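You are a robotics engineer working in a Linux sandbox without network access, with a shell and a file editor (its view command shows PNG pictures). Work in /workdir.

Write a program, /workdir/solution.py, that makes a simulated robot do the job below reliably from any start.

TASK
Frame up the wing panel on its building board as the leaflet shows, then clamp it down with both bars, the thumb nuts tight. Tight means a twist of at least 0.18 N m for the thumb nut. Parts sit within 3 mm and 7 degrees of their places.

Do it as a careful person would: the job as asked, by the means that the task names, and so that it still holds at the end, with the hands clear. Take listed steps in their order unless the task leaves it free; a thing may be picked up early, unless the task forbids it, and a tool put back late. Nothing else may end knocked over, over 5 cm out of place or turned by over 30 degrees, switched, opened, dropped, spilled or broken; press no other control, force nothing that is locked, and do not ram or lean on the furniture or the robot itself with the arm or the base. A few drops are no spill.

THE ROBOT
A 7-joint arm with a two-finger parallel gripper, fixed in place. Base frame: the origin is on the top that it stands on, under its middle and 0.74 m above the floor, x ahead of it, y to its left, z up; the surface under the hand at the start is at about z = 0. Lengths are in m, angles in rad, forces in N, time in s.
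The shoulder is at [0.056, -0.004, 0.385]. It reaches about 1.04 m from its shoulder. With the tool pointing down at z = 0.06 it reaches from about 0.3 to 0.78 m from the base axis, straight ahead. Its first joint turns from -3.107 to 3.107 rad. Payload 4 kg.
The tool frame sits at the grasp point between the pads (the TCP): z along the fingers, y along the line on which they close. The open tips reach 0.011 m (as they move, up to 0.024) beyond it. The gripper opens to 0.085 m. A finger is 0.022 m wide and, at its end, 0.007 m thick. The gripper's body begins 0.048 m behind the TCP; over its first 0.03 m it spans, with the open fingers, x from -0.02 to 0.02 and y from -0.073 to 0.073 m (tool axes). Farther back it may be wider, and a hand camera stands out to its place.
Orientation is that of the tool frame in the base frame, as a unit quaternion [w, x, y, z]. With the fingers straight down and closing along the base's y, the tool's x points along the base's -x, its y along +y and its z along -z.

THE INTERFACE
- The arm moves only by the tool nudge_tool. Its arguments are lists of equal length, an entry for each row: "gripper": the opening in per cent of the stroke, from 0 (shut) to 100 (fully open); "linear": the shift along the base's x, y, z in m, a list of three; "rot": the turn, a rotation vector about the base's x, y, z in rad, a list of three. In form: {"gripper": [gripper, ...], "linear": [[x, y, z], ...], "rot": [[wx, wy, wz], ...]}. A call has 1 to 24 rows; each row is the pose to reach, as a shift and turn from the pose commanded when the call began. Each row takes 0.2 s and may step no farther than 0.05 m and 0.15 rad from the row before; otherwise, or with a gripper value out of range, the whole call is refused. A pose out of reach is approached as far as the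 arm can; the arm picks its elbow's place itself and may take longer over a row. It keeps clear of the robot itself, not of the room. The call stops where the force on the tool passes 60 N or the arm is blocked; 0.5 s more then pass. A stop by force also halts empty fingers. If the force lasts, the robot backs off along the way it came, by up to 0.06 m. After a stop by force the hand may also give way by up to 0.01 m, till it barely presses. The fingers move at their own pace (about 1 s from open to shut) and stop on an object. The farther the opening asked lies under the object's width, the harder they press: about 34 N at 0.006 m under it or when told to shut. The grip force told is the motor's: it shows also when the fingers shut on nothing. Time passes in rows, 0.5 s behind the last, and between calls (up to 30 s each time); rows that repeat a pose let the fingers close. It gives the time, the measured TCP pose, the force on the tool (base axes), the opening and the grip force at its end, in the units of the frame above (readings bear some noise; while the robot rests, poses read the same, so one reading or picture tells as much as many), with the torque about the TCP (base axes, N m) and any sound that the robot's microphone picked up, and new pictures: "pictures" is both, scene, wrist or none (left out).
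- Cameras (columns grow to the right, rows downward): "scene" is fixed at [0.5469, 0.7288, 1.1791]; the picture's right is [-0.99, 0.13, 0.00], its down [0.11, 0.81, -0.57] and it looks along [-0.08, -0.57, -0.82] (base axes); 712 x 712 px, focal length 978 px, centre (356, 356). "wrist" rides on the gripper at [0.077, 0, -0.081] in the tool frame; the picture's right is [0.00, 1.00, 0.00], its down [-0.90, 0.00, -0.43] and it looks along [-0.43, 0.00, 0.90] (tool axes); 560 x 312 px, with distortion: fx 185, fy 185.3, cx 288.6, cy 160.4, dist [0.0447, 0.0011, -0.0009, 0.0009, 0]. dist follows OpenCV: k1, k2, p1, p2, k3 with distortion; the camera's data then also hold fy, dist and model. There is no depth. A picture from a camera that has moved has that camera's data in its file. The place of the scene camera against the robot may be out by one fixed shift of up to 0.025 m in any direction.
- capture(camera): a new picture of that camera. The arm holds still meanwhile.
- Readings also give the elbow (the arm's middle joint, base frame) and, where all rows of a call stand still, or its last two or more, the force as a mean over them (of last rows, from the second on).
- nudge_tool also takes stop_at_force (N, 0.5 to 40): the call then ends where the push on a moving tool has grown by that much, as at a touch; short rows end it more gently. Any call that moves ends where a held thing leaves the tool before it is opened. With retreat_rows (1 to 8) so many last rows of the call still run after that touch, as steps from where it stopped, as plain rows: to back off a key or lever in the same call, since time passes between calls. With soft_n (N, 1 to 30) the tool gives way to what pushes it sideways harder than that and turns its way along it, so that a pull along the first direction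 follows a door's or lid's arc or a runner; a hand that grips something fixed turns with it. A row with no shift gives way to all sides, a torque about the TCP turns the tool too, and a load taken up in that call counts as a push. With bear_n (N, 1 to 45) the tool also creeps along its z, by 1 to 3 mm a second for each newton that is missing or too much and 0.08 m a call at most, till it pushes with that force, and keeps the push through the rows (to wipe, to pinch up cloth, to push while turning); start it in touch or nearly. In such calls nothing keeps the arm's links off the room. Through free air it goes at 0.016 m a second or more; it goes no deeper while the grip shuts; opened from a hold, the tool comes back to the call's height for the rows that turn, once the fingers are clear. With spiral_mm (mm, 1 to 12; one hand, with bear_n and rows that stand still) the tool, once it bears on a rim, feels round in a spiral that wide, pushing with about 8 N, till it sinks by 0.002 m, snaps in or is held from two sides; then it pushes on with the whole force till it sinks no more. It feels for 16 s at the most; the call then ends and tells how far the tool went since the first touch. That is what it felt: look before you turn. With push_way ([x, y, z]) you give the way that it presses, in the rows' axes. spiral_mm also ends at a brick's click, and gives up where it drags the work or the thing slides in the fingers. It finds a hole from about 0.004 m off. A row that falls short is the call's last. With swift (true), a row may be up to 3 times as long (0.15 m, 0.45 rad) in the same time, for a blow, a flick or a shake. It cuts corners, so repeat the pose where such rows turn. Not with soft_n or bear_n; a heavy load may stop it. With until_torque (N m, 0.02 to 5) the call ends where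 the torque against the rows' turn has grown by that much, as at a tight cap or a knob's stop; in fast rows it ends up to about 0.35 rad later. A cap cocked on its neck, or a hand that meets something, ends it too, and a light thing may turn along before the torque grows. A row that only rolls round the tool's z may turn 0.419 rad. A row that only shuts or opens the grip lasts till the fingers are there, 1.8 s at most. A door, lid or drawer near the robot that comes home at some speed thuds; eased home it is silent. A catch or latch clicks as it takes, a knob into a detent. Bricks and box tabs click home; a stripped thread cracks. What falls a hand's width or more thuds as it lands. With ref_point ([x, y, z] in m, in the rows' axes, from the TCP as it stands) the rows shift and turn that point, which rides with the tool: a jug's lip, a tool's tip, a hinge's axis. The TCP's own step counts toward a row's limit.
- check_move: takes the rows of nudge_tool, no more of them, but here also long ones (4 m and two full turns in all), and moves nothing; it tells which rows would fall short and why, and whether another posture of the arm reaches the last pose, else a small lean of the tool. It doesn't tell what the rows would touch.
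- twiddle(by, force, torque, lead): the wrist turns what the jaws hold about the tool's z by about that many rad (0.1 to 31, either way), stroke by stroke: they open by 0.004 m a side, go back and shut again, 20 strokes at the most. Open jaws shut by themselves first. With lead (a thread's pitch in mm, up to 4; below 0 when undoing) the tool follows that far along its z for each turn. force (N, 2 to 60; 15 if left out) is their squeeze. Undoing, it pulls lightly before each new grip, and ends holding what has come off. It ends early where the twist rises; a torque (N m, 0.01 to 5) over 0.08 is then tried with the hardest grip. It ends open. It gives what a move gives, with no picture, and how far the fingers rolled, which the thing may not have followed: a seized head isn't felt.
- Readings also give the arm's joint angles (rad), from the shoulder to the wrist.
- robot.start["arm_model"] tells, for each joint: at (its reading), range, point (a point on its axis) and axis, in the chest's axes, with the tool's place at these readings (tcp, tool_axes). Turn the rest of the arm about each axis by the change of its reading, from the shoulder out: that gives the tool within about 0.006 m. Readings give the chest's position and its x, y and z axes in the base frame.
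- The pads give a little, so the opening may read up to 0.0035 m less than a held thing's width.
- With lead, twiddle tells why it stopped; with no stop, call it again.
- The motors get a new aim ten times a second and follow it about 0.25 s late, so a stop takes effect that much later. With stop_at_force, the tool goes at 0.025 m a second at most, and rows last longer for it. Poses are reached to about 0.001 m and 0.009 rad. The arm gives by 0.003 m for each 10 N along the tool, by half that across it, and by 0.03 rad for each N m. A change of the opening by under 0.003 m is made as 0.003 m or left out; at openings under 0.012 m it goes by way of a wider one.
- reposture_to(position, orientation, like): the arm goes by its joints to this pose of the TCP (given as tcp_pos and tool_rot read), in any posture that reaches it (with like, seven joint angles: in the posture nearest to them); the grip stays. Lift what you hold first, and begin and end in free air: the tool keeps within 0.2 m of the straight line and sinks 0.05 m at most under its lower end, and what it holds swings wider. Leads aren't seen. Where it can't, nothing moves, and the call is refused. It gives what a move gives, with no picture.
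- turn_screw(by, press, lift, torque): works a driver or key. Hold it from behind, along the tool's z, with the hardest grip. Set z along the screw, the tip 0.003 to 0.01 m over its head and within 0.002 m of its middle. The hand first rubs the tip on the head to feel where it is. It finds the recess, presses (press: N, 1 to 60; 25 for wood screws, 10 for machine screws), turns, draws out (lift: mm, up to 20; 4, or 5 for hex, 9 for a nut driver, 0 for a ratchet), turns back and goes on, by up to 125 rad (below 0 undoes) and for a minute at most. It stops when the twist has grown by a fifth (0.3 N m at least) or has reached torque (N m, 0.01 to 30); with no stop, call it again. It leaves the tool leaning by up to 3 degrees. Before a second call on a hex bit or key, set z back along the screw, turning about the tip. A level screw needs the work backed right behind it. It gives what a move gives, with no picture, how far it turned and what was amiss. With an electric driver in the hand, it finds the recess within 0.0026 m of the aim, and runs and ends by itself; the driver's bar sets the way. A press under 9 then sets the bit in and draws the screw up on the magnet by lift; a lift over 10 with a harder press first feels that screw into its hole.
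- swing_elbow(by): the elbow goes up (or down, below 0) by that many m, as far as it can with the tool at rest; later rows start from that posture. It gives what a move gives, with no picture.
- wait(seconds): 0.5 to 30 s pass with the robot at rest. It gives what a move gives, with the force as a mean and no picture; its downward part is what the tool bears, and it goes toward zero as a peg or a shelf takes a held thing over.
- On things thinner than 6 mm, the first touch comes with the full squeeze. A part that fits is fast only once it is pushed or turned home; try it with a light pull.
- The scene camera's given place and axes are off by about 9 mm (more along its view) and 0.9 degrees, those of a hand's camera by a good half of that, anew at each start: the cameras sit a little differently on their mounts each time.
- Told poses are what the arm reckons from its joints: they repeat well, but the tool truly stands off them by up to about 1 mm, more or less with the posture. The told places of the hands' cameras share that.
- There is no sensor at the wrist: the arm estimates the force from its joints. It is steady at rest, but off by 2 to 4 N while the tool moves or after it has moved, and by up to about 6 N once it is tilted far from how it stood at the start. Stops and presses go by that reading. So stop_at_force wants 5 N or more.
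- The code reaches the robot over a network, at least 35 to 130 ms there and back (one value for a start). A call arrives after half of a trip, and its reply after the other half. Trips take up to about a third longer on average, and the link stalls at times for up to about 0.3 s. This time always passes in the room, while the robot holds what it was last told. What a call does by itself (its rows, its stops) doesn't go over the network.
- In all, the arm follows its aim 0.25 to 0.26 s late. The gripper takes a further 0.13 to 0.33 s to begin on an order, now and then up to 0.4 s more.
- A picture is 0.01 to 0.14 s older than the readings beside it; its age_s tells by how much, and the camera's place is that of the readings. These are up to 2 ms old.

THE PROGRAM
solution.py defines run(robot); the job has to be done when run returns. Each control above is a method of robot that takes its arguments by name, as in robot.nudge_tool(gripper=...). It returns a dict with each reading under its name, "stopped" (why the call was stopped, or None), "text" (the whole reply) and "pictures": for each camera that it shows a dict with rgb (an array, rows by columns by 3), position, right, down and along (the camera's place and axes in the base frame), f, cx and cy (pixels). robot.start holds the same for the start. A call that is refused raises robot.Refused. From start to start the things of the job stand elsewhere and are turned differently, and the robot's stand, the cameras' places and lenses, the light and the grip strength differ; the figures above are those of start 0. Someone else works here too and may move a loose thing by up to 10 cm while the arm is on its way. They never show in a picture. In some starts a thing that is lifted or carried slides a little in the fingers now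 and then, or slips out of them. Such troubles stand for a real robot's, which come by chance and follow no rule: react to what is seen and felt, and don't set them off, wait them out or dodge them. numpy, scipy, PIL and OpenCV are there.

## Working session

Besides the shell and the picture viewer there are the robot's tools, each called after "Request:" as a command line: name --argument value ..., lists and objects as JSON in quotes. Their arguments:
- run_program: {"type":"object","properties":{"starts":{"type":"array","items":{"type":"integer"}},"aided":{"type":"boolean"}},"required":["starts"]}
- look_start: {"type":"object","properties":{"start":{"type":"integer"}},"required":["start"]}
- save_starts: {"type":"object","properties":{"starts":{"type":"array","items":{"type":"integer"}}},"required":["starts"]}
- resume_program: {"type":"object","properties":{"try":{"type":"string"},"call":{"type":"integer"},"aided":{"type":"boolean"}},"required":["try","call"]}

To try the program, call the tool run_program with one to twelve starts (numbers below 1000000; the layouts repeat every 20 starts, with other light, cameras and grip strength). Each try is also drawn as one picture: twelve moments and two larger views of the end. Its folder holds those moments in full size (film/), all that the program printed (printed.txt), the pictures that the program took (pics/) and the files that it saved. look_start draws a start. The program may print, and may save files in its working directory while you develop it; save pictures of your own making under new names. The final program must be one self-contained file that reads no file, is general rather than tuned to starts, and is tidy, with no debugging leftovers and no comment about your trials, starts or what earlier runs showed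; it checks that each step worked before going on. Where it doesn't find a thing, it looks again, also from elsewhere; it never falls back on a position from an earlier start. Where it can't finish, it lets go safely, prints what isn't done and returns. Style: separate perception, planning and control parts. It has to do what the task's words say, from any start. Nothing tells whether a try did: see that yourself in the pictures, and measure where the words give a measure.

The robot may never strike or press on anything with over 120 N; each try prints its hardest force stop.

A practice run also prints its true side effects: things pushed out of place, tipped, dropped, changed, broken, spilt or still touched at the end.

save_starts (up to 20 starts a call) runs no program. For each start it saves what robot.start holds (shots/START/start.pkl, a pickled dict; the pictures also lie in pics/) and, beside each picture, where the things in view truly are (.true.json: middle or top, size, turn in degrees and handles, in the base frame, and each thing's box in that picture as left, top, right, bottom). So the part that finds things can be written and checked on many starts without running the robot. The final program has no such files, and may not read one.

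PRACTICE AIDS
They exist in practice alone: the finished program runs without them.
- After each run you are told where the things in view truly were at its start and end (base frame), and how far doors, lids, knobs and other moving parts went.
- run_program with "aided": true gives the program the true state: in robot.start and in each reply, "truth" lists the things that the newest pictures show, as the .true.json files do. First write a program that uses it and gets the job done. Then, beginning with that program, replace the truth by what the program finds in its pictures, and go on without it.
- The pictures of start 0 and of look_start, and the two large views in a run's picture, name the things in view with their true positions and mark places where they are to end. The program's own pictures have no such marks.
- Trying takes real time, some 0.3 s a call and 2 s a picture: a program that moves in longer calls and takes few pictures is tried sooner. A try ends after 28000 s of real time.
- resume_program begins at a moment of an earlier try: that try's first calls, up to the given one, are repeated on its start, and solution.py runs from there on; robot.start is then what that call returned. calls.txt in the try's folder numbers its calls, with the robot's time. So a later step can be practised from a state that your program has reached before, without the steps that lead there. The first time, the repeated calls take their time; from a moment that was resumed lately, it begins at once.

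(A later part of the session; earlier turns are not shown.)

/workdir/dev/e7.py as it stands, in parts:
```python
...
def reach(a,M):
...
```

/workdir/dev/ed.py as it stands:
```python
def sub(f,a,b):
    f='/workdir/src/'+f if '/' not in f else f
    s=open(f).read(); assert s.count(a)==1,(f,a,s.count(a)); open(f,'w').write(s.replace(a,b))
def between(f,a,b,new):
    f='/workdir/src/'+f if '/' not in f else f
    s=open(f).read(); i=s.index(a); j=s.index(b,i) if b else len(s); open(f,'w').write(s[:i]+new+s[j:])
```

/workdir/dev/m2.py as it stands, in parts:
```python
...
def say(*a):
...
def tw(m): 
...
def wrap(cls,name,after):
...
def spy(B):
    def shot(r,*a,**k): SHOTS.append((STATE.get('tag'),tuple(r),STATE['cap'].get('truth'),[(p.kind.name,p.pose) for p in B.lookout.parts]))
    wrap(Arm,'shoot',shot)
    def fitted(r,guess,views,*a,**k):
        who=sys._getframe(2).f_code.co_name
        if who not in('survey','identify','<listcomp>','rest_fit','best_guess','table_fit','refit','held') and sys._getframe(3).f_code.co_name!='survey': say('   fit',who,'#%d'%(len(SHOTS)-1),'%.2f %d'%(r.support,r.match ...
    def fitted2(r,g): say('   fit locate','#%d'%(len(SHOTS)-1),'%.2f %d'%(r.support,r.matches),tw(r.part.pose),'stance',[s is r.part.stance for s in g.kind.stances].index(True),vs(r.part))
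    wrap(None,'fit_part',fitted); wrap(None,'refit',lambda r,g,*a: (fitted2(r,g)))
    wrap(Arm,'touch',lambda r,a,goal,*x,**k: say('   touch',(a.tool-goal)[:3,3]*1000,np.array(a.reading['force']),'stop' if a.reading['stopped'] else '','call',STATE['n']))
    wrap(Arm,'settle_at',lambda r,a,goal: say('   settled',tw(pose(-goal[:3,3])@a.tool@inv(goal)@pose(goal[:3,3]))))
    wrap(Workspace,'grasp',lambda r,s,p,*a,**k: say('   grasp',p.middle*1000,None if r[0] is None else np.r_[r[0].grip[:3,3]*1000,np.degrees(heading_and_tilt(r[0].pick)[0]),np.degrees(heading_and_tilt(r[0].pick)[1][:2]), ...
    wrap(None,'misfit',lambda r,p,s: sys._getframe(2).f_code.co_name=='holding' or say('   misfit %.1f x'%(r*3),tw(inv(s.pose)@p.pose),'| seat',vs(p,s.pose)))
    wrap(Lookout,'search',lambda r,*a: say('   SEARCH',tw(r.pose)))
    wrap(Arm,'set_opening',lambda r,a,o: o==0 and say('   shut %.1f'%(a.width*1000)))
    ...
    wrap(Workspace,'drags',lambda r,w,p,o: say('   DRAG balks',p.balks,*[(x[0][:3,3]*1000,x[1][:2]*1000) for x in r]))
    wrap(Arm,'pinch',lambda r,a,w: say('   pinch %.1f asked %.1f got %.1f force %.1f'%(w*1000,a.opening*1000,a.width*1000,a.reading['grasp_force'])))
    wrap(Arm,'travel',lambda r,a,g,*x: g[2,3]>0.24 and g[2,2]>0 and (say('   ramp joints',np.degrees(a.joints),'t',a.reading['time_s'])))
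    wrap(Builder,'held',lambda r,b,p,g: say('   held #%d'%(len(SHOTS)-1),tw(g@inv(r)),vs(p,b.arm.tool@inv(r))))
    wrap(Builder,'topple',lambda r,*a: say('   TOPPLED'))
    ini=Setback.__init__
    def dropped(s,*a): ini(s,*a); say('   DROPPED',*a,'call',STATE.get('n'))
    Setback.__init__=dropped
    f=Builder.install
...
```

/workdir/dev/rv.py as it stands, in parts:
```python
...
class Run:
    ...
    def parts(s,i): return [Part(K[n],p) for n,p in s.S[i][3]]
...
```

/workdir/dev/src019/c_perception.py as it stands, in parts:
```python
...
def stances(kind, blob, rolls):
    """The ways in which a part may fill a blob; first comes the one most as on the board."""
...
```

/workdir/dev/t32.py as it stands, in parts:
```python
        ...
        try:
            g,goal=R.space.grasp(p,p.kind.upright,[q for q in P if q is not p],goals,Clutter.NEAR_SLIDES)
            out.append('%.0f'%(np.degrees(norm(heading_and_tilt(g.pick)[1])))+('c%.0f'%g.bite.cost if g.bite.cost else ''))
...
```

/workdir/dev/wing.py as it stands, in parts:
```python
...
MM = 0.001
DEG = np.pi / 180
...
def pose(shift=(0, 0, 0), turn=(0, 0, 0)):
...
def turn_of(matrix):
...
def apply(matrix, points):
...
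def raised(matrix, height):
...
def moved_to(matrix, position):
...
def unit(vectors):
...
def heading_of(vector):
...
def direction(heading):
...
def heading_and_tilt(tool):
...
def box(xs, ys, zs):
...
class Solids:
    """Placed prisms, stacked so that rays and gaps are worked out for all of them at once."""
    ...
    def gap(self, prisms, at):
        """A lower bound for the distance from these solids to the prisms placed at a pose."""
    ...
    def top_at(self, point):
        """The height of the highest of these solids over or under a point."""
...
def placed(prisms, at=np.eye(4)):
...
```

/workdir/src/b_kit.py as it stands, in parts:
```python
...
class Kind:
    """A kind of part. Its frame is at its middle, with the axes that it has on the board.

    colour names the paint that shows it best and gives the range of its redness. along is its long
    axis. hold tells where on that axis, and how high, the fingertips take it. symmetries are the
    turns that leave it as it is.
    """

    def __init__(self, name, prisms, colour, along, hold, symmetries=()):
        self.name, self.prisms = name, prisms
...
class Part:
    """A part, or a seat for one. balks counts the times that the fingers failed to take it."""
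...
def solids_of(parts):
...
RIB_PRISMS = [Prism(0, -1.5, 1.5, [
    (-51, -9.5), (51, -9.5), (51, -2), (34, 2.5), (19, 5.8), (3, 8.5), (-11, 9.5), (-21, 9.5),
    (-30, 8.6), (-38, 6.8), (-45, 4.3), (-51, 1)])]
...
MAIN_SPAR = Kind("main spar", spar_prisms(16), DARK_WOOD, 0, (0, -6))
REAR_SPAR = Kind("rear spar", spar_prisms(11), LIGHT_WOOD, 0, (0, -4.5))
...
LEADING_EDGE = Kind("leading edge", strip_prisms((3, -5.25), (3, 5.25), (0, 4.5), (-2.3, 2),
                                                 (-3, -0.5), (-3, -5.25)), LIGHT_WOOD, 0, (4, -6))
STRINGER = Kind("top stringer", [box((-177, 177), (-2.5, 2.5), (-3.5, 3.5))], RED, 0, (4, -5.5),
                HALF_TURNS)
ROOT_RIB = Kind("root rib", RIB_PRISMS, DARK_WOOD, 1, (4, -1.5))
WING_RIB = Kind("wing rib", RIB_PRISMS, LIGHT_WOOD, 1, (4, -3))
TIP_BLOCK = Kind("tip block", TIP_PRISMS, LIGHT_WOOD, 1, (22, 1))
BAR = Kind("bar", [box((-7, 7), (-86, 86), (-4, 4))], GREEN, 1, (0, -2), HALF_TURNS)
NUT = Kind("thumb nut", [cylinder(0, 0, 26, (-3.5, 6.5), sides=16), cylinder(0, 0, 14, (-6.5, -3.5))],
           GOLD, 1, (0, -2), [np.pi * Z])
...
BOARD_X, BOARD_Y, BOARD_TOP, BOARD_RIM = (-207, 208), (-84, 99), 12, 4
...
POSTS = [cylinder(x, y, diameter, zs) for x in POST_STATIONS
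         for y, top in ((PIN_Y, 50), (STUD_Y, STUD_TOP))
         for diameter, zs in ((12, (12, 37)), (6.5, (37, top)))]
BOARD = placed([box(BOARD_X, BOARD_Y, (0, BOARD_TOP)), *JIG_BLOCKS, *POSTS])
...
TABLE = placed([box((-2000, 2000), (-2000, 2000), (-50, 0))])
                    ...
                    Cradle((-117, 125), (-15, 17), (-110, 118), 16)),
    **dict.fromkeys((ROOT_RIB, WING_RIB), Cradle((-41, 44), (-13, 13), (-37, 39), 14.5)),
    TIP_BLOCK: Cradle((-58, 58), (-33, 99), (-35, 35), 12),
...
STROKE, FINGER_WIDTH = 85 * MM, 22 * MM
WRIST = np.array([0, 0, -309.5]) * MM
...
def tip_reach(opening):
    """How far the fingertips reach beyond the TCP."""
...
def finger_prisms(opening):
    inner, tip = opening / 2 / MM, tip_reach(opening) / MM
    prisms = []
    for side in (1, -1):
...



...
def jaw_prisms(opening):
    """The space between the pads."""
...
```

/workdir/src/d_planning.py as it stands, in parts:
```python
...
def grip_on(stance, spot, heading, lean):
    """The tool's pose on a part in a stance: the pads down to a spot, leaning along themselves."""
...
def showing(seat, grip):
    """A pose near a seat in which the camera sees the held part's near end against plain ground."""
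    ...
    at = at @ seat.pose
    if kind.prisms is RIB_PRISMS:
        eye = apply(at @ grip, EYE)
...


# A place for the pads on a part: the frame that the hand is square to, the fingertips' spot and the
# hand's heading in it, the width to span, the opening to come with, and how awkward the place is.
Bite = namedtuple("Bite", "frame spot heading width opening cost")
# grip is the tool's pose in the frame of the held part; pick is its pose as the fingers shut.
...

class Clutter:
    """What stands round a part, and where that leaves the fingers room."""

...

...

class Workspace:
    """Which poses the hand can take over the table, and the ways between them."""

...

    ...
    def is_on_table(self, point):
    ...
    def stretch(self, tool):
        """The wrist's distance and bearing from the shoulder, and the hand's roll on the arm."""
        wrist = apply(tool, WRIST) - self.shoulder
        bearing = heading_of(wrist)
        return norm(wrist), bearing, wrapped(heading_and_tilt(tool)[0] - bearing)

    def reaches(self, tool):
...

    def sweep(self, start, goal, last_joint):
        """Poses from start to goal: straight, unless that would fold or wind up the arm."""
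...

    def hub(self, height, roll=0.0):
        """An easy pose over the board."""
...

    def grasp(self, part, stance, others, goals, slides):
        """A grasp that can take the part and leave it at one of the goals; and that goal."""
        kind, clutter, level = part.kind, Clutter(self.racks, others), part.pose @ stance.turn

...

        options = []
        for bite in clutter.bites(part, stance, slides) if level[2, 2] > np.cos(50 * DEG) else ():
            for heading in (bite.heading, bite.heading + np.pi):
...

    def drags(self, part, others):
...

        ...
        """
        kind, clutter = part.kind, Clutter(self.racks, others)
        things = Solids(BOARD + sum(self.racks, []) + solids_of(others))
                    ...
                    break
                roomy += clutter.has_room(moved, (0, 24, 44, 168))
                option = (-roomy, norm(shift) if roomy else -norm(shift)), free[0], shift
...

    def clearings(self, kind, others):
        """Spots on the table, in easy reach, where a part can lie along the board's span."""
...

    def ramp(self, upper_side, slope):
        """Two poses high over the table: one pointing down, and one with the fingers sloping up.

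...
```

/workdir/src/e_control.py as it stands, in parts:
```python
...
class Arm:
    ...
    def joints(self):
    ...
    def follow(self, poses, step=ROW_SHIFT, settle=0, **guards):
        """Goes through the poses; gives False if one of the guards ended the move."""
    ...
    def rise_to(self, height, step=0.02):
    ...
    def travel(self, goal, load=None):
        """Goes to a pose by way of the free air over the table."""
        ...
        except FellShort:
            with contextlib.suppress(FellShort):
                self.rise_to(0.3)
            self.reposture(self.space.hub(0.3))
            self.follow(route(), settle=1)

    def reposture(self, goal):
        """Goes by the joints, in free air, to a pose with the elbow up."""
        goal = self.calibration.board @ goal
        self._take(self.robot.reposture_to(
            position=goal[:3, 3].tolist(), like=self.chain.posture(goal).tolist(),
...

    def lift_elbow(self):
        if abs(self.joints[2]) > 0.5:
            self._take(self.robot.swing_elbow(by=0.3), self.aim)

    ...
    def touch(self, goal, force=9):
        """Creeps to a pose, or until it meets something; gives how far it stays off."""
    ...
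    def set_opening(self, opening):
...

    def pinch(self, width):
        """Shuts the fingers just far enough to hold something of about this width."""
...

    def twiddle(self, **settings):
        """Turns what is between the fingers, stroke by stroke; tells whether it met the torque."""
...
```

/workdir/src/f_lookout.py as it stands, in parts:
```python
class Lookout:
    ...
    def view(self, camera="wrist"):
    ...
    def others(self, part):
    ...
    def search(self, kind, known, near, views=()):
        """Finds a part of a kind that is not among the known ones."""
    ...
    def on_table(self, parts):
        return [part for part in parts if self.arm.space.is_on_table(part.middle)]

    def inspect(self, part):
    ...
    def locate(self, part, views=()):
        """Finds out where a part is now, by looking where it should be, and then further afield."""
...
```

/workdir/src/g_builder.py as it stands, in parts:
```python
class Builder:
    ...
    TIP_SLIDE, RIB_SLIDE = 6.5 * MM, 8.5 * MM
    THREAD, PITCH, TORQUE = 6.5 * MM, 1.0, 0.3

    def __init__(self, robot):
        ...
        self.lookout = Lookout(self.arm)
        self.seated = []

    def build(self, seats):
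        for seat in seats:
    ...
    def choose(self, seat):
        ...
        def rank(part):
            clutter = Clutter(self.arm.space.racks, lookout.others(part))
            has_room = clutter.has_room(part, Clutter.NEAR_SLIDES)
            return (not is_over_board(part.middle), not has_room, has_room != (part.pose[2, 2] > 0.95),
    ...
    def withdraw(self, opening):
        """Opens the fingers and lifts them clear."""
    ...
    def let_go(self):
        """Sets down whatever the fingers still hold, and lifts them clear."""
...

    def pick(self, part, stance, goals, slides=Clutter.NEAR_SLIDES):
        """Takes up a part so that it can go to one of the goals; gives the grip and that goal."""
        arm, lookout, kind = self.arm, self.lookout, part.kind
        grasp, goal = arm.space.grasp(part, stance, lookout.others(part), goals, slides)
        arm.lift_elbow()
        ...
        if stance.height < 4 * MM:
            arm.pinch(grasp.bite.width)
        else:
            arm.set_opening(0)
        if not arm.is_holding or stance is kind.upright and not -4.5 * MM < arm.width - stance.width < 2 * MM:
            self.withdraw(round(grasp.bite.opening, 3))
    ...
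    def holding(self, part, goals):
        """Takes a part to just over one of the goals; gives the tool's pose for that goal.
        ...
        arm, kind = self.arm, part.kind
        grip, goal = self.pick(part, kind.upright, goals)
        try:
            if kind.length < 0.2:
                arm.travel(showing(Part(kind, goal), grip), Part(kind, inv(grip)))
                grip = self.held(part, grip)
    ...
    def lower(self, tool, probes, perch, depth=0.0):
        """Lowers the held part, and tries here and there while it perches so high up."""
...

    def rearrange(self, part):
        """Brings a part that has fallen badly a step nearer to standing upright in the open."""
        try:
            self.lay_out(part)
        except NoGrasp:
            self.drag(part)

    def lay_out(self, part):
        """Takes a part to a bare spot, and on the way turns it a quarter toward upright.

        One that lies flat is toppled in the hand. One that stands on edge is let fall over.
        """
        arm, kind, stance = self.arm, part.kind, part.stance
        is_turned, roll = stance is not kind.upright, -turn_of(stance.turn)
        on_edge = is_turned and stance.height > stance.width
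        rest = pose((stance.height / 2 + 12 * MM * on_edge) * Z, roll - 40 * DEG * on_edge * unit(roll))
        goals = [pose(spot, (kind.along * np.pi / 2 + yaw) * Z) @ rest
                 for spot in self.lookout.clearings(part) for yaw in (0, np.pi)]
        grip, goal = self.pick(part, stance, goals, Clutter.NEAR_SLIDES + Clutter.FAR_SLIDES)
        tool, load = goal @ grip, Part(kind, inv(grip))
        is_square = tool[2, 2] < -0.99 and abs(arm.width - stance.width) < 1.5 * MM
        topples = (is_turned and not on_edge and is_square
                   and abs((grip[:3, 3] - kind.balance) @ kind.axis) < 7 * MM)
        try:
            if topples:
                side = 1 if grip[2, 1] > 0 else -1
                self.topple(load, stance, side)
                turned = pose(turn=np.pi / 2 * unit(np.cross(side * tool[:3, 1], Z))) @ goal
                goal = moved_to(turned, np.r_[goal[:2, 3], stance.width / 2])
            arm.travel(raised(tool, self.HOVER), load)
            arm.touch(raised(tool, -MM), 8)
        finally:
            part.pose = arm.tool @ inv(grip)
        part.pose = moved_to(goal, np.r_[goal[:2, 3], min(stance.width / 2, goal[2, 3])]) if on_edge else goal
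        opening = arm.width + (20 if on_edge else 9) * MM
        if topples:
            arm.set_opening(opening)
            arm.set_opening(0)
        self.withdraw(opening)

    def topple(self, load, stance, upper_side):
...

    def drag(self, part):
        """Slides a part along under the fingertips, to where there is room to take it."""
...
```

```bash
cd /workdir/dev; cat ../runs/027_start*/log.txt | grep TRIAL | sort -k3,3n -k5,5n | cut -c7- | sed 's/ t90//g; s/gf //; s/\[[^]]*\]//' | awk '{print}' | cut -c1-70
```

```text
y -27 u  4.5  9  [-35.4 23.0 w18.6] [-35.8 23.0 w18.6] OK
y -27 u  4.5 15  [-33.8 22.5 w18.9] [-33.9 23.2 w18.9] side
y -27 u  4.5 18  [-31.3 22.7 w18.9] [-31.2 22.1 t89 w18.9] OK
y -27 u  4.5 18  [-35.2 22.4 w18.9] [-35.4 22.9 w18.9] OK
y -27 u  4.5 20  [-33.8 21.6 t89 w18.9] [-34.1 21.4 t89 w18.9] OK
y -27 u  4.5 23  [-34.1 21.3 t89 w18.7] [-33.8 21.5 w18.7] side
y -27 u 99.0 23  [-35.5 22.2 w18.6] [-35.5 22.8 w18.6] OK
y -27 u 99.0 26  MISS
y -27 u 99.0 28  [-47.7 16.7 t89 w16.8] [-47.4 16.8 t89 w16.8] side
y -27 u 99.0 29  [-35.6 21.4 w18.9] [-35.4 21.7 w18.9] OK
y -27 u 99.0 33  [-30.7 22.1 w18.9] [-29.8 21.6 w18.9] OK
y -27 u 99.0 33  [-31.8 22.0 w18.9] [-31.3 21.6 w18.9] OK
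y -27 u 99.0 38  [-35.0 11.3 t6 w2.7] [-35.6 11.5 t6 w2.7] OK
y -21 u  4.5  1  MISS
y -21 u  4.5  2  MISS
y -21 u  4.5  7  slow
y -21 u  4.5 11  slow
y -21 u  4.5 18  [-32.6 21.9 w18.9] [-32.4 23.6 w18.9] OK
y -21 u  4.5 20  [-34.9 23.6 w18.9] [-34.8 22.7 w18.9] OK
y -21 u  4.5 22  slow
y -21 u 99.0 23  [-33.1 22.3 t89 w18.6] [-33.0 22.4 t89 w18.6] OK
y -21 u 99.0 32  [-29.4 21.3 w18.9] [-29.4 21.4 w18.9] OK
y -21 u 99.0 32  [-45.0 20.9 t91 w17.2] [-45.2 21.2 t91 w17.2] OK
y -21 u 99.0 33  [-25.3 21.6 w18.9] [-24.7 21.8 w18.9] OK
y -21 u 99.0 33  [-51.1 18.4 t91 w15.5] [-51.3 18.5 t91 w15.2] OK
y -21 u 99.0 34  [-36.8 21.5 t91 w18.7] [-36.8 21.2 t91 w18.7] OK
y -21 u 99.0 35  [-1.7 30.9 t89 w8.4] shake
y -17 u  4.5  2  MISS
y -17 u  4.5 11  [-36.2 22.6 w18.6] shake
y -17 u  4.5 12  [-36.3 23.0 w18.6] [-36.4 22.5 w18.6] OK
y -17 u  4.5 15  [-34.7 22.5 t91 w18.9] [-34.5 23.0 t91 w18.9] side
y -17 u  4.5 16  slow
y -17 u  4.5 18  [-20.8 22.0 w18.9] [-20.5 21.2 w18.9] OK
y -17 u  4.5 18  [-26.4 21.6 w18.9] [-27.0 22.0 w18.9] wait
y -17 u  4.5 18  [-30.9 23.8 w18.7] [-30.9 23.8 w18.7] side
y -17 u  4.5 21  [-21.2 21.6 w18.7] [-20.8 21.6 w18.7] side
y -17 u 99.0 18  slow
y -17 u 99.0 28  [-31.1 21.8 w18.9] [-31.4 21.6 w18.9] side
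y -17 u 99.0 30  [-21.1 21.9 w18.9] [-21.2 21.9 w18.9] OK
y -17 u 99.0 31  [-31.0 21.7 w18.9] [-31.0 21.5 w18.9] OK
y -17 u 99.0 34  [-34.8 21.5 w18.7] shake
y -17 u 99.0 38  [-21.9 22.3 w18.7] [-21.9 22.3 w18.7] OK
y -13 u  4.5 10  [-42.6 21.9 t92 w17.5] [-42.5 22.3 t92 w17.5] side
y -13 u  4.5 11  slow
y -13 u  4.5 11  [-15.3 22.2 w18.6] [-14.9 22.1 w18.6] side
y -13 u  4.5 15  [-36.4 24.0 t91 w18.9] [-36.1 24.3 t91 w18.9] OK
y -13 u  4.5 16  slow
y -13 u  4.5 18  [-12.8 22.8 w19.2] [-12.0 23.3 w18.9] side
y -13 u  4.5 19  [-12.4 23.3 w19.2] shake
y -13 u  4.5 23  [-12.1 23.3 w18.7] [-12.7 22.4 t91 w18.7] side
y -13 u 99.0 23  [-12.8 23.6 w18.6] [-12.6 23.8 t91 w18.6] side
y -13 u 99.0 29  [-25.9 21.9 w18.9] [-26.1 21.4 w18.9] OK
y -13 u 99.0 32  [-11.9 22.7 t91 w18.9] shake
y -13 u 99.0 32  [-12.9 22.7 w19.1] [-11.7 23.2 w19.1] side
y -13 u 99.0 34  [-17.0 22.0 w18.7] [-16.7 21.5 w18.7] side
y -13 u 99.0 35  slow
y -13 u 99.0 38  [-11.9 23.1 t91 w18.7] shake
y   3 u  4.5  7  [7.6 22.3 t91 w17.5] [7.2 22.1 t91 w17.5] OK
y   3 u  4.5 10  [9.9 21.3 w17.7] [9.4 21.5 w17.7] side
y   3 u  4.5 14  [8.2 23.0 t89 w17.6] [8.7 22.9 t89 w17.6] OK
y   3 u  4.5 14  slow
y   3 u  4.5 14  slow
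y   3 u  4.5 16  slow
y   3 u  4.5 18  slow
y   3 u 99.0 22  slow
y   3 u 99.0 30  [9.1 21.2 t93 w18.0] [8.8 20.9 t93 w18.0] OK
y   3 u 99.0 32  [8.5 20.9 t91 w17.6] [10.3 21.9 t91 w17.9] OK
y   3 u 99.0 33  [8.1 22.7 w17.8] [8.0 22.7 t89 w17.8] OK
y   3 u 99.0 33  [11.1 23.4 w18.1] [11.0 23.3 w18.1] side
y   3 u 99.0 34  slow
y   3 u 99.0 37  [9.3 22.2 t91 w17.9] [8.8 21.9 t91 w17.9] side
y   9 u  4.5  7  [8.8 22.3 w17.5] [8.6 22.6 t91 w17.5] OK
y   9 u  4.5 12  [10.9 22.2 t91 w17.7] [11.6 22.4 t91 w17.7] side
y   9 u  4.5 14  [10.3 22.6 t89 w17.5] [10.0 22.7 w17.5] side
y   9 u  4.5 15  [10.2 21.5 t91 w17.6] shake
y   9 u  4.5 15  slow
y   9 u  4.5 16  slow
y   9 u 99.0 22  [9.8 32.8 w16.0] shake
y   9 u 99.0 30  slow
y   9 u 99.0 32  [10.8 23.0 w17.6] [10.9 22.3 w17.6] OK
y   9 u 99.0 32  slow
y   9 u 99.0 33  slow
y   9 u 99.0 34  [11.3 21.8 t91 w17.5] [11.5 21.5 t91 w17.5] side
y   9 u 99.0 35  [9.6 22.4 w18.0] shake
y   9 u 99.0 38  [10.6 22.5 w17.9] [10.8 22.4 t89 w17.9] wait
y  14 u  4.5  2  MISS
y  14 u  4.5  2  MISS
y  14 u  4.5  2  MISS
y  14 u  4.5  3  slow
y  14 u  4.5  6  [23.0 21.6 w15.9] [22.6 21.5 w15.9] wait
y  14 u  4.5  8  [20.4 21.3 w16.8] [20.1 21.2 w16.8] side
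y  14 u 99.0 22  [41.6 22.4 t89 w12.2] [41.5 22.0 t89 w12.2] side
y  14 u 99.0 23  [29.5 20.9 t89 w14.8] [28.9 21.3 t89 w14.8] OK
y  14 u 99.0 32  [42.9 21.6 t89 w12.0] [42.0 21.1 t89 w12.0] side
y  14 u 99.0 33  [20.9 21.6 w16.3] [19.9 21.7 w16.3] OK
y  14 u 99.0 34  slow
y  14 u 99.0 35  [38.8 20.8 t89 w12.1] [39.8 20.7 t89 w12.1] side
y  14 u 99.0 36  [36.0 26.0 w13.6] [37.1 26.3 t91 w13.6] wait
y  14 u 99.0 38  [23.7 21.8 w16.0] [24.0 21.7 w16.0] OK
```

```bash
cd /workdir/dev; rm -rf src027; cp -r ../src src027; cat > e8.py <<'E'
from ed import *
# ---- kit
sub('b_kit.py','''    axis. hold tells where on that axis, and how high, the fingertips take it. symmetries are the
    turns that leave it as it is.
    """

    def __init__(self, name, prisms, colour, along, hold, symmetries=()):''','''    axis. hold tells where on that axis, and how high, the fingertips take it. symmetries are the
    turns that leave it as it is.
    """

    def __init__(self, name, prisms, colour, along, hold, symmetries=()):''')
sub('b_kit.py','''BAR = Kind("bar"''','''RIBS = ROOT_RIB, WING_RIB
BAR = Kind("bar"''')
sub('b_kit.py','''**dict.fromkeys((ROOT_RIB, WING_RIB), Cradle''','''**dict.fromkeys(RIBS, Cradle''')
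sub('b_kit.py','''tip_reach(opening) / MM
    prisms = []''','''tip_reach(opening) / MM
    prisms = []''')
# ---- planning
between('d_planning.py','class Clutter:','class Workspace:','''# How far the pads may be from their usual place on a part: slides along it, and the most skew.
Leeway = namedtuple("Leeway", "slides skew")


def both_ways(*amounts):
    return sorted({way * amount for amount in amounts for way in (1, -1)})


EXACT = Leeway(both_ways(0, 3, 6, 12, 24, 38), 9)
LOOSE = Leeway(EXACT.slides + both_ways(18, 30, 44, 60, 100, 140, 168), 50)
# Taken by its edges, a rib springs upright between skewed pads. Square pads hold it near its nose.
RIB_FLIP, RIB_NOSE = Leeway(LOOSE.slides, 75), Leeway([-21, -27, -33, 12], 50)


class Clutter:
    """What stands round a part, and where that leaves the fingers room."""

    SPARES = np.array([11, 7, 4]) * MM

    def __init__(self, racks, others):
        plates, rails = racks
        self.ground = Solids(TABLE + BOARD[:1] + plates)
        self.things = Solids(BOARD[1:] + rails + solids_of(others))
        self.parts = Solids(BOARD[1:2] + solids_of(others))

    def admits(self, tool, opening):
        opening = round(opening, 3)
        fingers = finger_prisms(opening)
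        return (self.things.gap(fingers, tool) > 0.3 * MM and self.ground.gap(fingers, tool) > -2 * MM
                and self.parts.gap(jaw_prisms(opening), tool) > 0)

    @staticmethod
    def places(part, stance, leeway):
        """The hand's headings on a part, slides along it, and skews to it."""
        kind, level = part.kind, part.pose @ stance.turn
        is_round = kind is NUT and stance.width > stance.height
        headings = heading_of(kind.axis) + np.arange(0, 180, 15 if is_round else 180) * DEG
        tipped = np.arctan2(level[2, :3] @ np.cross(Z, kind.axis), level[2, 2]) / DEG
        skews = np.r_[both_ways(0, 3, 6, 9),
                      -np.sign(tipped) * np.arange(12, min(abs(tipped) + 3, leeway.skew + 1), 3)]
        slides = np.array([0] if kind is NUT else leeway.slides)
        return itertools.product(headings, slides * MM, skews * DEG)

    @staticmethod
    def spans(kind, stance, slide, skew):
        """Spots for the fingertips at a place on a part, the deepest first, and the width there."""
        spot = stance.hold + slide * kind.axis
        if abs(spot @ kind.axis) > kind.length / 2 - 6 * MM:
            return
        if stance is kind.upright and abs(skew) < 10 * DEG:
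            yield spot, stance.width
            return
        points = apply(inv(stance.turn @ pose(turn=skew * kind.axis)), kind.points)
        section = points[np.abs((points - spot) @ kind.axis) < FINGER_WIDTH / 2]
        low, size = section.min(axis=0), np.ptp(section, axis=0)
        spot[kind.across] = (low + size / 2)[kind.across]
        for rise in (0, size[2] / 3) if abs(skew) < 50 * DEG else (MM,):
            yield np.r_[spot[:2], low[2] - MM + rise], size[kind.across]

    def bites(self, part, stance, leeway):
        """The places where the pads have room to take a part by the sides it has in a stance."""
        kind = part.kind
        favourite = (0, 0, 24, -24)[part.balks % 4] * MM
        for heading, slide, skew in self.places(part, stance, leeway):
            frame = part.pose @ stance.turn @ pose(turn=skew * kind.axis)
            spans = self.spans(kind, stance, slide, skew) if frame[2, 2] > np.cos(48 * DEG) else ()
            for rank, (spot, width) in enumerate(spans):
                point = apply(frame, spot)
                spot[2] += np.clip(self.ground.top_at(point) - MM - point[2], 0, stance.height / 2)
                tool = frame @ grip_on(stance, spot, heading, 0)
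                if self.admits(tool, width + self.SPARES[-1]):
                    spare = next(spare for spare in self.SPARES if self.admits(tool, width + spare))
                    cost = abs(slide - favourite) / MM + 10 * rank + 5 * abs(skew) / DEG
                    yield Bite(frame, spot, heading, width + spare, cost)

    def has_room(self, part, leeway):
        return any(self.bites(part, part.stance, leeway))


''')
sub('d_planning.py','''# hand's heading in it, the width to span, the opening to come with, and how awkward the place is.
Bite = namedtuple("Bite", "frame spot heading width opening cost")''','''# hand's heading in it, the opening to come with, and how awkward the place is.
Bite = namedtuple("Bite", "frame spot heading opening cost")''')
sub('d_planning.py','def grasp(self, part, stance, others, goals, slides):','def grasp(self, part, stance, others, goals, leeway):')
sub('d_planning.py','kind, clutter, level = part.kind, Clutter(self.racks, others), part.pose @ stance.turn','kind, clutter = part.kind, Clutter(self.racks, others)')
sub('d_planning.py','for bite in clutter.bites(part, stance, slides) if level[2, 2] > np.cos(50 * DEG) else ():','for bite in clutter.bites(part, stance, leeway):')
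sub('d_planning.py','clutter.has_room(moved, (0, 24, 44, 168))','clutter.has_room(moved, Leeway(both_ways(0, 24, 44, 168), 9))')
sub('d_planning.py','''            wrist = apply(tool, WRIST) - self.shoulder
            missing = np.sqrt(max(least_span ** 2 - wrist[2] ** 2, 0)) - norm(wrist[:2])
            poses.append(pose(max(missing, 0) * direction(heading_of(wrist))) @ tool)
''','''            poses.append(self.unfolded(tool, least_span))
''')
sub('d_planning.py','''    def sweep(self, start''','''    def unfolded(self, tool, least_span=SPAN[0]):
        """A pose moved outward, if need be, to where the wrist is so far from the shoulder."""
        wrist = apply(tool, WRIST) - self.shoulder
        missing = np.sqrt(max(least_span ** 2 - wrist[2] ** 2, 0)) - norm(wrist[:2])
        return pose(max(missing, 0) * direction(heading_of(wrist))) @ tool

    def sweep(self, start''')
sub('d_planning.py','''    def ramp(self, upper_side''','''    def props(self, rib, others):
        """Poses for a flat rib with its nose over the board's near edge, in easy reach."""
        things = Solids(POSTS_PLACED + solids_of(others))
        room = [box((-35, 35), (-102, 16), (1, 60))]
        spots = [np.array([x, BOARD_Y[0], 0]) * MM for x in range(-170, 171, 20)]
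        flat = pose((0, -30 * MM, BOARD_TOP * MM + rib.stance.height / 2), np.pi * Z)
        return [pose(spot) @ flat @ inv(rib.stance.turn)
                for spot in sorted(spots, key=lambda spot: abs(norm(spot - self.shoulder) - 0.6))
                if min(things.gap(room, pose(spot)), self.fixtures.gap(room, pose(spot))) > 0]

    def ramp(self, upper_side'''.replace('POSTS_PLACED','placed(POSTS)'))
sub('d_planning.py','if kind.prisms is RIB_PRISMS:','if kind in RIBS:')
# ---- control
between('e_control.py','    def pinch(self','    def twiddle','''    def bottom_out(self, depth):
        """Goes on down by some depth, and leans lightly on what the fingertips meet."""
        if not self.follow([raised(self.tool, -depth)], step=3 * MM, stop_at_force=6):
            self.follow([raised(self.tool, -3 * MM)], settle=1)

''')
sub('e_control.py','''    def lift_elbow(self):
        if abs(self.joints[2]) > 0.5:
''','''    def straighten(self):
        """Undoes a flipped wrist, and lifts an elbow that has sunk to one side."""
        if abs(self.joints[4]) > 2 and self.joints[5] < -0.5:
            self.go_to_hub()
        if abs(self.joints[2]) > 0.5:
''')
sub('e_control.py','''            with contextlib.suppress(FellShort):
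                self.rise_to(0.3)
            self.reposture(self.space.hub(0.3))
''','''            self.go_to_hub()
''')
sub('e_control.py','''    def reposture(self, goal):
        """Goes by the joints, in free air, to a pose with the elbow up."""
        goal = self.calibration.board @ goal
''','''    def go_to_hub(self):
        """Rises, and goes by the joints to a pose high over the board with the elbow up."""
        with contextlib.suppress(FellShort):
            self.rise_to(0.3)
        goal = self.calibration.board @ self.space.hub(0.3)
''')
sub('f_lookout.py','lift_elbow','straighten')
sub('f_lookout.py','''        return [part for part in parts if self.arm.space.is_on_table(part.middle)]''','''        return [part for part in parts
                if self.arm.space.is_on_table(part.middle) and part.bottom > -5 * MM]''')
# ---- builder
sub('g_builder.py','lift_elbow','straighten')
sub('g_builder.py','clutter.has_room(part, Clutter.NEAR_SLIDES)','clutter.has_room(part, EXACT)')
sub('g_builder.py','goals, slides=Clutter.NEAR_SLIDES):','goals, leeway):')
sub('g_builder.py','lookout.others(part), goals, slides)','lookout.others(part), goals, leeway)')
sub('g_builder.py','self.pick(part, kind.upright, goals)','self.pick(part, kind.upright, goals, EXACT)')
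sub('g_builder.py','''            arm.pinch(grasp.bite.width)
        else:
            arm.set_opening(0)
''','''            arm.bottom_out(5 * MM)
        arm.set_opening(0)
''')
sub('g_builder.py','arm.travel(showing(Part(kind, goal), grip), Part(kind, inv(grip)))','arm.travel(arm.space.unfolded(showing(Part(kind, goal), grip)), Part(kind, inv(grip)))')
sub('g_builder.py','''        self.seated = []
''','''        self.seated = []
        self.tumbles = itertools.cycle(self.TUMBLES)
''')
sub('g_builder.py','''    THREAD, PITCH''','''    # Rolls and heights from which to let a part tumble.
    TUMBLES = [(r * DEG, h * MM) for h in (18, 28, 40) for r in (50, -50, 35, -35, 65, -65) if (h, abs(r)) != (18, 65)]
    THREAD, PITCH''')
between('g_builder.py','    def rearrange(self','    def drag(self','''    def rearrange(self, part):
        """Brings a part that has fallen badly a step nearer to standing upright in the open."""
        stance, ways = part.stance, [self.stand_up]
        if stance is not part.kind.upright:
            is_flat = stance.width > 3 * stance.height
            ways.append(self.tumble if not is_flat else self.prop if part.kind in RIBS else self.topple)
        for way in ways:
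            with contextlib.suppress(NoGrasp):
                return way(part)
        return self.drag(part)

    def berths(self, part, stance, roll=0.0, drop=0.0):
        """Poses for a part in a stance at bare spots; rolled further, and higher up, if asked."""
        kind = part.kind
        rest = pose((stance.height / 2 + drop) * Z, roll * kind.axis) @ inv(stance.turn)
        return [pose(spot, (kind.along * np.pi / 2 + yaw) * Z) @ rest
                for spot in self.lookout.clearings(part) for yaw in (0, np.pi)]

    @contextlib.contextmanager
    def carrying(self, part, grip):
        """Gives the held part as a load, and notes where the hand has it when the block ends."""
        try:
            yield Part(part.kind, inv(grip))
        finally:
            part.pose = self.arm.tool @ inv(grip)

    def set_down(self, part, grip, goal, squares=True):
        """Puts the held part down at a goal; the fingers may shut once more to stand it square."""
        arm = self.arm
        with self.carrying(part, grip) as load:
            arm.travel(raised(goal @ grip, self.HOVER), load)
            arm.touch(raised(goal @ grip, -8 * MM), 8)
        part.pose, opening = goal, arm.width + (9 if arm.is_holding else 40) * MM
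        if squares:
            arm.set_opening(opening)
            arm.set_opening(0)
        self.withdraw(opening)

    def stand_up(self, part):
        """Takes a part by its proper sides, however awkwardly, and stands it on a bare spot."""
        kind = part.kind
        self.set_down(part, *self.pick(part, kind.upright, self.berths(part, kind.upright),
                                       RIB_FLIP if kind in RIBS else LOOSE))

    def prop(self, rib):
        """Lays a flat rib with its nose on the board's edge, so that a finger can get under it."""
        goals = self.arm.space.props(rib, self.lookout.others(rib))
        self.set_down(rib, *self.pick(rib, rib.stance, goals, RIB_NOSE), squares=False)

    def tumble(self, part):
        """Lets a stubby part, or one on edge, fall over onto another side at a bare spot."""
        stance, (roll, drop) = part.stance, next(self.tumbles)
        if stance.height > stance.width:
            roll, drop = 40 * DEG * np.sign(turn_of(stance.turn) @ part.kind.axis), 12 * MM
        grip, goal = self.pick(part, stance, self.berths(part, stance, roll, drop), LOOSE)
        with self.carrying(part, grip) as load:
            self.arm.travel(raised(goal @ grip, self.HOVER), load)
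            self.arm.follow([goal @ grip], step=8 * MM)
        self.withdraw(self.arm.width + 16 * MM)
        part.pose = moved_to(goal, np.r_[goal[:2, 3], stance.height / 2])

    def topple(self, part):
        """Turns a flat part a quarter over, by letting it tip on the lower pad of a raised hand.

        If it cannot be taken squarely and in balance, it is first just laid on a bare spot.
        """
        arm, kind, stance = self.arm, part.kind, part.stance
        grip, goal = self.pick(part, stance, self.berths(part, stance), LOOSE)
        tool = goal @ grip
        if (tool[2, 2] > -0.99 or abs(arm.width - stance.width) > 1.5 * MM
                or abs((grip[:3, 3] - kind.balance) @ kind.axis) > 7 * MM):
            return self.set_down(part, grip, goal, squares=False)
        side = 1 if grip[2, 1] > 0 else -1
        down, sloping = arm.space.ramp(side, np.arctan2(stance.height, stance.width) + 9 * DEG)
        with self.carrying(part, grip) as load:
            arm.travel(down, load)
            arm.travel(sloping)
            arm.set_opening(max(np.hypot(stance.width, stance.height) + 5 * MM, 14 * MM))
            arm.set_opening(0)
            arm.travel(down)
        turned = pose(turn=np.pi / 2 * unit(np.cross(side * tool[:3, 1], Z))) @ goal
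        goal = moved_to(turned, np.r_[goal[:2, 3], stance.width / 2])
        return self.set_down(part, inv(goal) @ tool, goal)

''')
E
python e8.py; python - <<'E'
from ed import *
f='/workdir/dev/m2.py'
sub(f,"""    wrap(Arm,'pinch',lambda r,a,w: say('   pinch %.1f asked %.1f got %.1f force %.1f'%(w*1000,a.opening*1000,a.width*1000,a.reading['grasp_force'])))
""","")
sub(f,"""    wrap(Builder,'topple',lambda r,*a: say('   TOPPLED'))
""","""    for n in ('stand_up','prop','tumble','topple','drag'):
        def ann(n,f):
            def g(b,p): 
                k=len(SHOTS)
                try: return f(b,p)
                except NoGrasp: k=None; raise
                finally: k is None or say('   WAY',n)
            return g
        setattr(Builder,n,ann(n,getattr(Builder,n)))
""")
sub(f,"r[0].bite.opening*1000]))","r[0].bite.opening*1000,r[0].bite.cost]))")
E
cat > d4.py <<'E'
RESUME=None
def DEV(B,first):
    num=int(re.search(r'start(\d+)',os.getcwd()).group(1)); a=B.arm; L=B.lookout
    kinds={0:[WING_RIB]*4,1:[LEADING_EDGE],2:[STRINGER],3:[REAR_SPAR,ROOT_RIB,WING_RIB],4:[NUT],5:[WING_RIB]*4,6:[ROOT_RIB,ROOT_RIB,WING_RIB],7:[LEADING_EDGE],17:[MAIN_SPAR,WING_RIB,WING_RIB]}[num]
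    nx=B.tumbles
    class T:
        def __next__(s): v=next(nx); say('   TUMBLE %.0f %.0f'%(v[0]/DEG,v[1]*1000)); return v
    B.tumbles=T()
    if num==7: [next(nx) for i in range(8)]
    for k,kind in enumerate(kinds):
        STATE['tag']=k; say(k,kind.name,'call',STATE.get('n'),'t',a.reading['time_s'])
        try:
            part=[p for p in L.parts if p.kind is kind and p not in B.seated][0]; B.seated.append(part); home=part.pose
            tumbler=len(kinds)==1; done=0
            for attempt in range(16 if tumbler else 8):
                try:
                    if part.stance is kind.upright:
                        if done and not tumbler: break
                        roll=(50 if (k+attempt)%2 else -50)*DEG
                        grip,goal=B.pick(part,kind.upright,B.berths(part,kind.upright,roll,0.02),LOOSE); done=1
                        a.travel(goal@grip,Part(kind,inv(grip))); B.withdraw(kind.width+0.02); part.pose=moved_to(goal,np.r_[goal[:2,3],0.005])
                    else: B.rearrange(part)
                except Setback: B.let_go()
                L.locate(part,[L.view()])
            say('   END',part.stance is kind.upright)
            if part.stance is kind.upright and not tumbler:
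                with B.holding(part,[home@t for t in kind.symmetries]) as tool: B.lower(tool,itertools.cycle(B.PROBES),0.0035,0.001)
                L.locate(part); say('   HOME',tw(inv(home)@part.pose))
        except (Trouble,a.robot.Refused) as e:
            say(''.join(traceback.format_tb(e.__traceback__)[-3:]),'GAVEUP',repr(e)); print('GAVE UP',STATE['tag'],repr(e)); B.withdraw(0.04)
E
bash mk.sh d4.py; sed -i 's/Clutter.NEAR_SLIDES/EXACT/' t32.py
cat > t47.py <<'E'
from rv import *
import time
for name in '023_0 023_3 022_6 019_17 022_13 022_8'.split():
    R=Run(name.replace('_','_start')); first=next(i for i,x in enumerate(R.S) if x[3]); P=R.parts(first)
    print(name,R.space.shoulder*1000)
    for st in (1,3):
        stance=WING_RIB.stances[st]; rib=Part(WING_RIB,pose((-0.3,-0.1,0.0015),0.4*Z)@inv(stance.turn))
        t=time.time(); G=R.space.props(rib,P)
        try:
            g,goal=R.space.grasp(rib,rib.stance,P,G,RIB_NOSE); print(' prop',len(G),goal[:3,3]*1000,g.grip[:3,3]*1000,'nose',apply(goal,[0,-.051,0])*1000,'%.1fs'%(time.time()-t))
        except NoGrasp: print(' none'); continue
        try: R.space.grasp(rib,WING_RIB.upright,P,[pose((-0.25,-0.15,0.0095),y*Z) for y in (np.pi/2,-np.pi/2)],RIB_FLIP); print('FLAT FLIP?!')
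        except NoGrasp: pass
        for over in (8,14,21):
            piv=np.array([goal[0,3],-0.084,0.012]); ang=np.arcsin(12/(102-over))
            p=Part(WING_RIB,pose(piv,ang*X)@pose(-piv)@pose((over-21)*MM*Y)@goal); t=time.time()
            try:
                g,_=R.space.grasp(p,WING_RIB.upright,P,[pose((-0.1,-0.2,0.0095),y*Z) for y in (np.pi/2,-np.pi/2)],RIB_FLIP)
                print('   flip',p.middle*1000,'spot',g.bite.spot*1000,'tilt',np.degrees(heading_and_tilt(g.pick)[1]),'open %.1f cost %.0f'%(g.bite.opening*1000,g.bite.cost),'%.1fs'%(time.time()-t))
            except NoGrasp: print('   noflip')
E
python t47.py
```

```text
023_0 [ 227.66 -219.49  384.32]
 prop 7 [ -70.  -114.    13.5] [21.52  8.37 -0.3 ] nose [-70.  -63.   13.5] 0.0s
   flip [ -70.   -126.84    8.  ] spot [  0.  -20.   -4.8] tilt [-13.41  19.87   0.  ] open 25.8 cost 369 0.1s
   flip [ -70.   -120.86    8.44] spot [  0.  -14.   -4.8] tilt [-12.92  19.86   0.  ] open 22.8 cost 363 0.1s
   flip [ -70.   -113.89    9.04] spot [  0.  -14.   -4.8] tilt [-12.27  19.84   0.  ] open 25.8 cost 363 0.1s
 prop 7 [ -70.  -114.    13.5] [-21.52   8.37  -0.3 ] nose [-70.  -63.   13.5] 0.0s
   flip [ -70.   -126.84    8.  ] spot [  0.  -20.   -4.8] tilt [  7.   -21.06   0.  ] open 25.8 cost 369 0.1s
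   flip [ -70.   -120.86    8.44] spot [  0.   -26.    -5.23] tilt [  7.37 -24.07   0.  ] open 25.6 cost 360 0.1s
   flip [ -70.   -113.89    9.04] spot [  0.  -14.   -4.8] tilt [  8.13 -21.07   0.  ] open 25.8 cost 363 0.1s
023_3 [ 169.96 -201.68  384.54]
 none
 none
022_6 [ 327.44 -219.26  384.55]
 prop 9 [ -70.  -114.    13.5] [21.52  8.37 -0.3 ] nose [-70.  -63.   13.5] 0.0s
   flip [ -70.   -126.84    8.  ] spot [  0.  -20.   -4.8] tilt [ 7.   21.06 -0.  ] open 25.8 cost 369 0.1s
   flip [ -70.   -120.86    8.44] spot [  0.   -26.    -5.23] tilt [ 7.37 24.07 -0.  ] open 25.6 cost 360 0.1s
   flip [ -70.   -113.89    9.04] spot [  0.  -14.   -4.8] tilt [ 8.13 21.07 -0.  ] open 25.8 cost 363 0.1s
 prop 9 [ -70.  -114.    13.5] [-21.52   8.37  -0.3 ] nose [-70.  -63.   13.5] 0.0s
   flip [ -70.   -126.84    8.  ] spot [  0.  -20.   -4.8] tilt [  7.   -21.06   0.  ] open 25.8 cost 369 0.1s
   flip [ -70.   -120.86    8.44] spot [  0.   -26.    -5.23] tilt [  7.37 -24.07   0.  ] open 25.6 cost 360 0.1s
   flip [ -70.   -113.89    9.04] spot [  0.  -14.   -4.8] tilt [  8.13 -21.07   0.  ] open 25.8 cost 363 0.1s
019_17 [-387.64 -219.7   384.01]
 prop 9 [  50.  -114.    13.5] [23.89 12.51 -0.3 ] nose [ 50.  -63.   13.5] 0.1s
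   flip [  50.   -126.84    8.  ] spot [  0.  -20.   -4.8] tilt [ 7.   21.06 -0.  ] open 25.8 cost 369 0.1s
   flip [  50.   -120.86    8.44] spot [  0.   -26.    -5.23] tilt [ 7.37 24.07 -0.  ] open 25.6 cost 360 0.1s
   flip [  50.   -113.89    9.04] spot [  0.  -14.   -4.8] tilt [ 8.13 21.07 -0.  ] open 25.8 cost 363 0.1s
 prop 9 [  50.  -114.    13.5] [-23.89  12.51  -0.3 ] nose [ 50.  -63.   13.5] 0.1s
   flip [  50.   -126.84    8.  ] spot [  0.  -20.   -4.8] tilt [  7.   -21.06   0.  ] open 25.8 cost 369 0.1s
   flip [  50.   -120.86    8.44] spot [  0.   -26.    -5.23] tilt [  7.37 -24.07   0.  ] open 25.6 cost 360 0.1s
   flip [  50.   -113.89    9.04] spot [  0.  -14.   -4.8] tilt [  8.13 -21.07   0.  ] open 25.8 cost 363 0.1s
022_13 [ 127.53 -219.12  384.4 ]
 prop 6 [ -70.  -114.    13.5] [23.33  5.33 -0.3 ] nose [-70.  -63.   13.5] 0.1s
   flip [ -70.   -126.84    8.  ] spot [  0.  -20.   -4.8] tilt [-23.56  18.62   0.  ] open 25.8 cost 369 0.1s
   flip [ -70.   -120.86    8.44] spot [  0.  -14.   -4.8] tilt [-25.61  18.22   0.  ] open 22.8 cost 363 0.1s
   flip [ -70.   -113.89    9.04] spot [ 0.1  -2.   -4.36] tilt [-24.69  15.6    0.  ] open 22.8 cost 366 0.1s
 prop 6 [ -70.  -114.    13.5] [-23.33   5.33  -0.3 ] nose [-70.  -63.   13.5] 0.1s
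   flip [ -70.   -126.84    8.  ] spot [  0.  -20.   -4.8] tilt [  4.45 -21.     0.  ] open 25.8 cost 369 0.1s
   flip [ -70.   -120.86    8.44] spot [  0.   -26.    -5.23] tilt [  4.8  -24.01   0.  ] open 25.6 cost 360 0.1s
   flip [ -70.   -113.89    9.04] spot [  0.  -14.   -4.8] tilt [  5.58 -21.01   0.  ] open 25.8 cost 363 0.1s
022_8 [ 169.87 -201.85  384.41]
 none
 none
```

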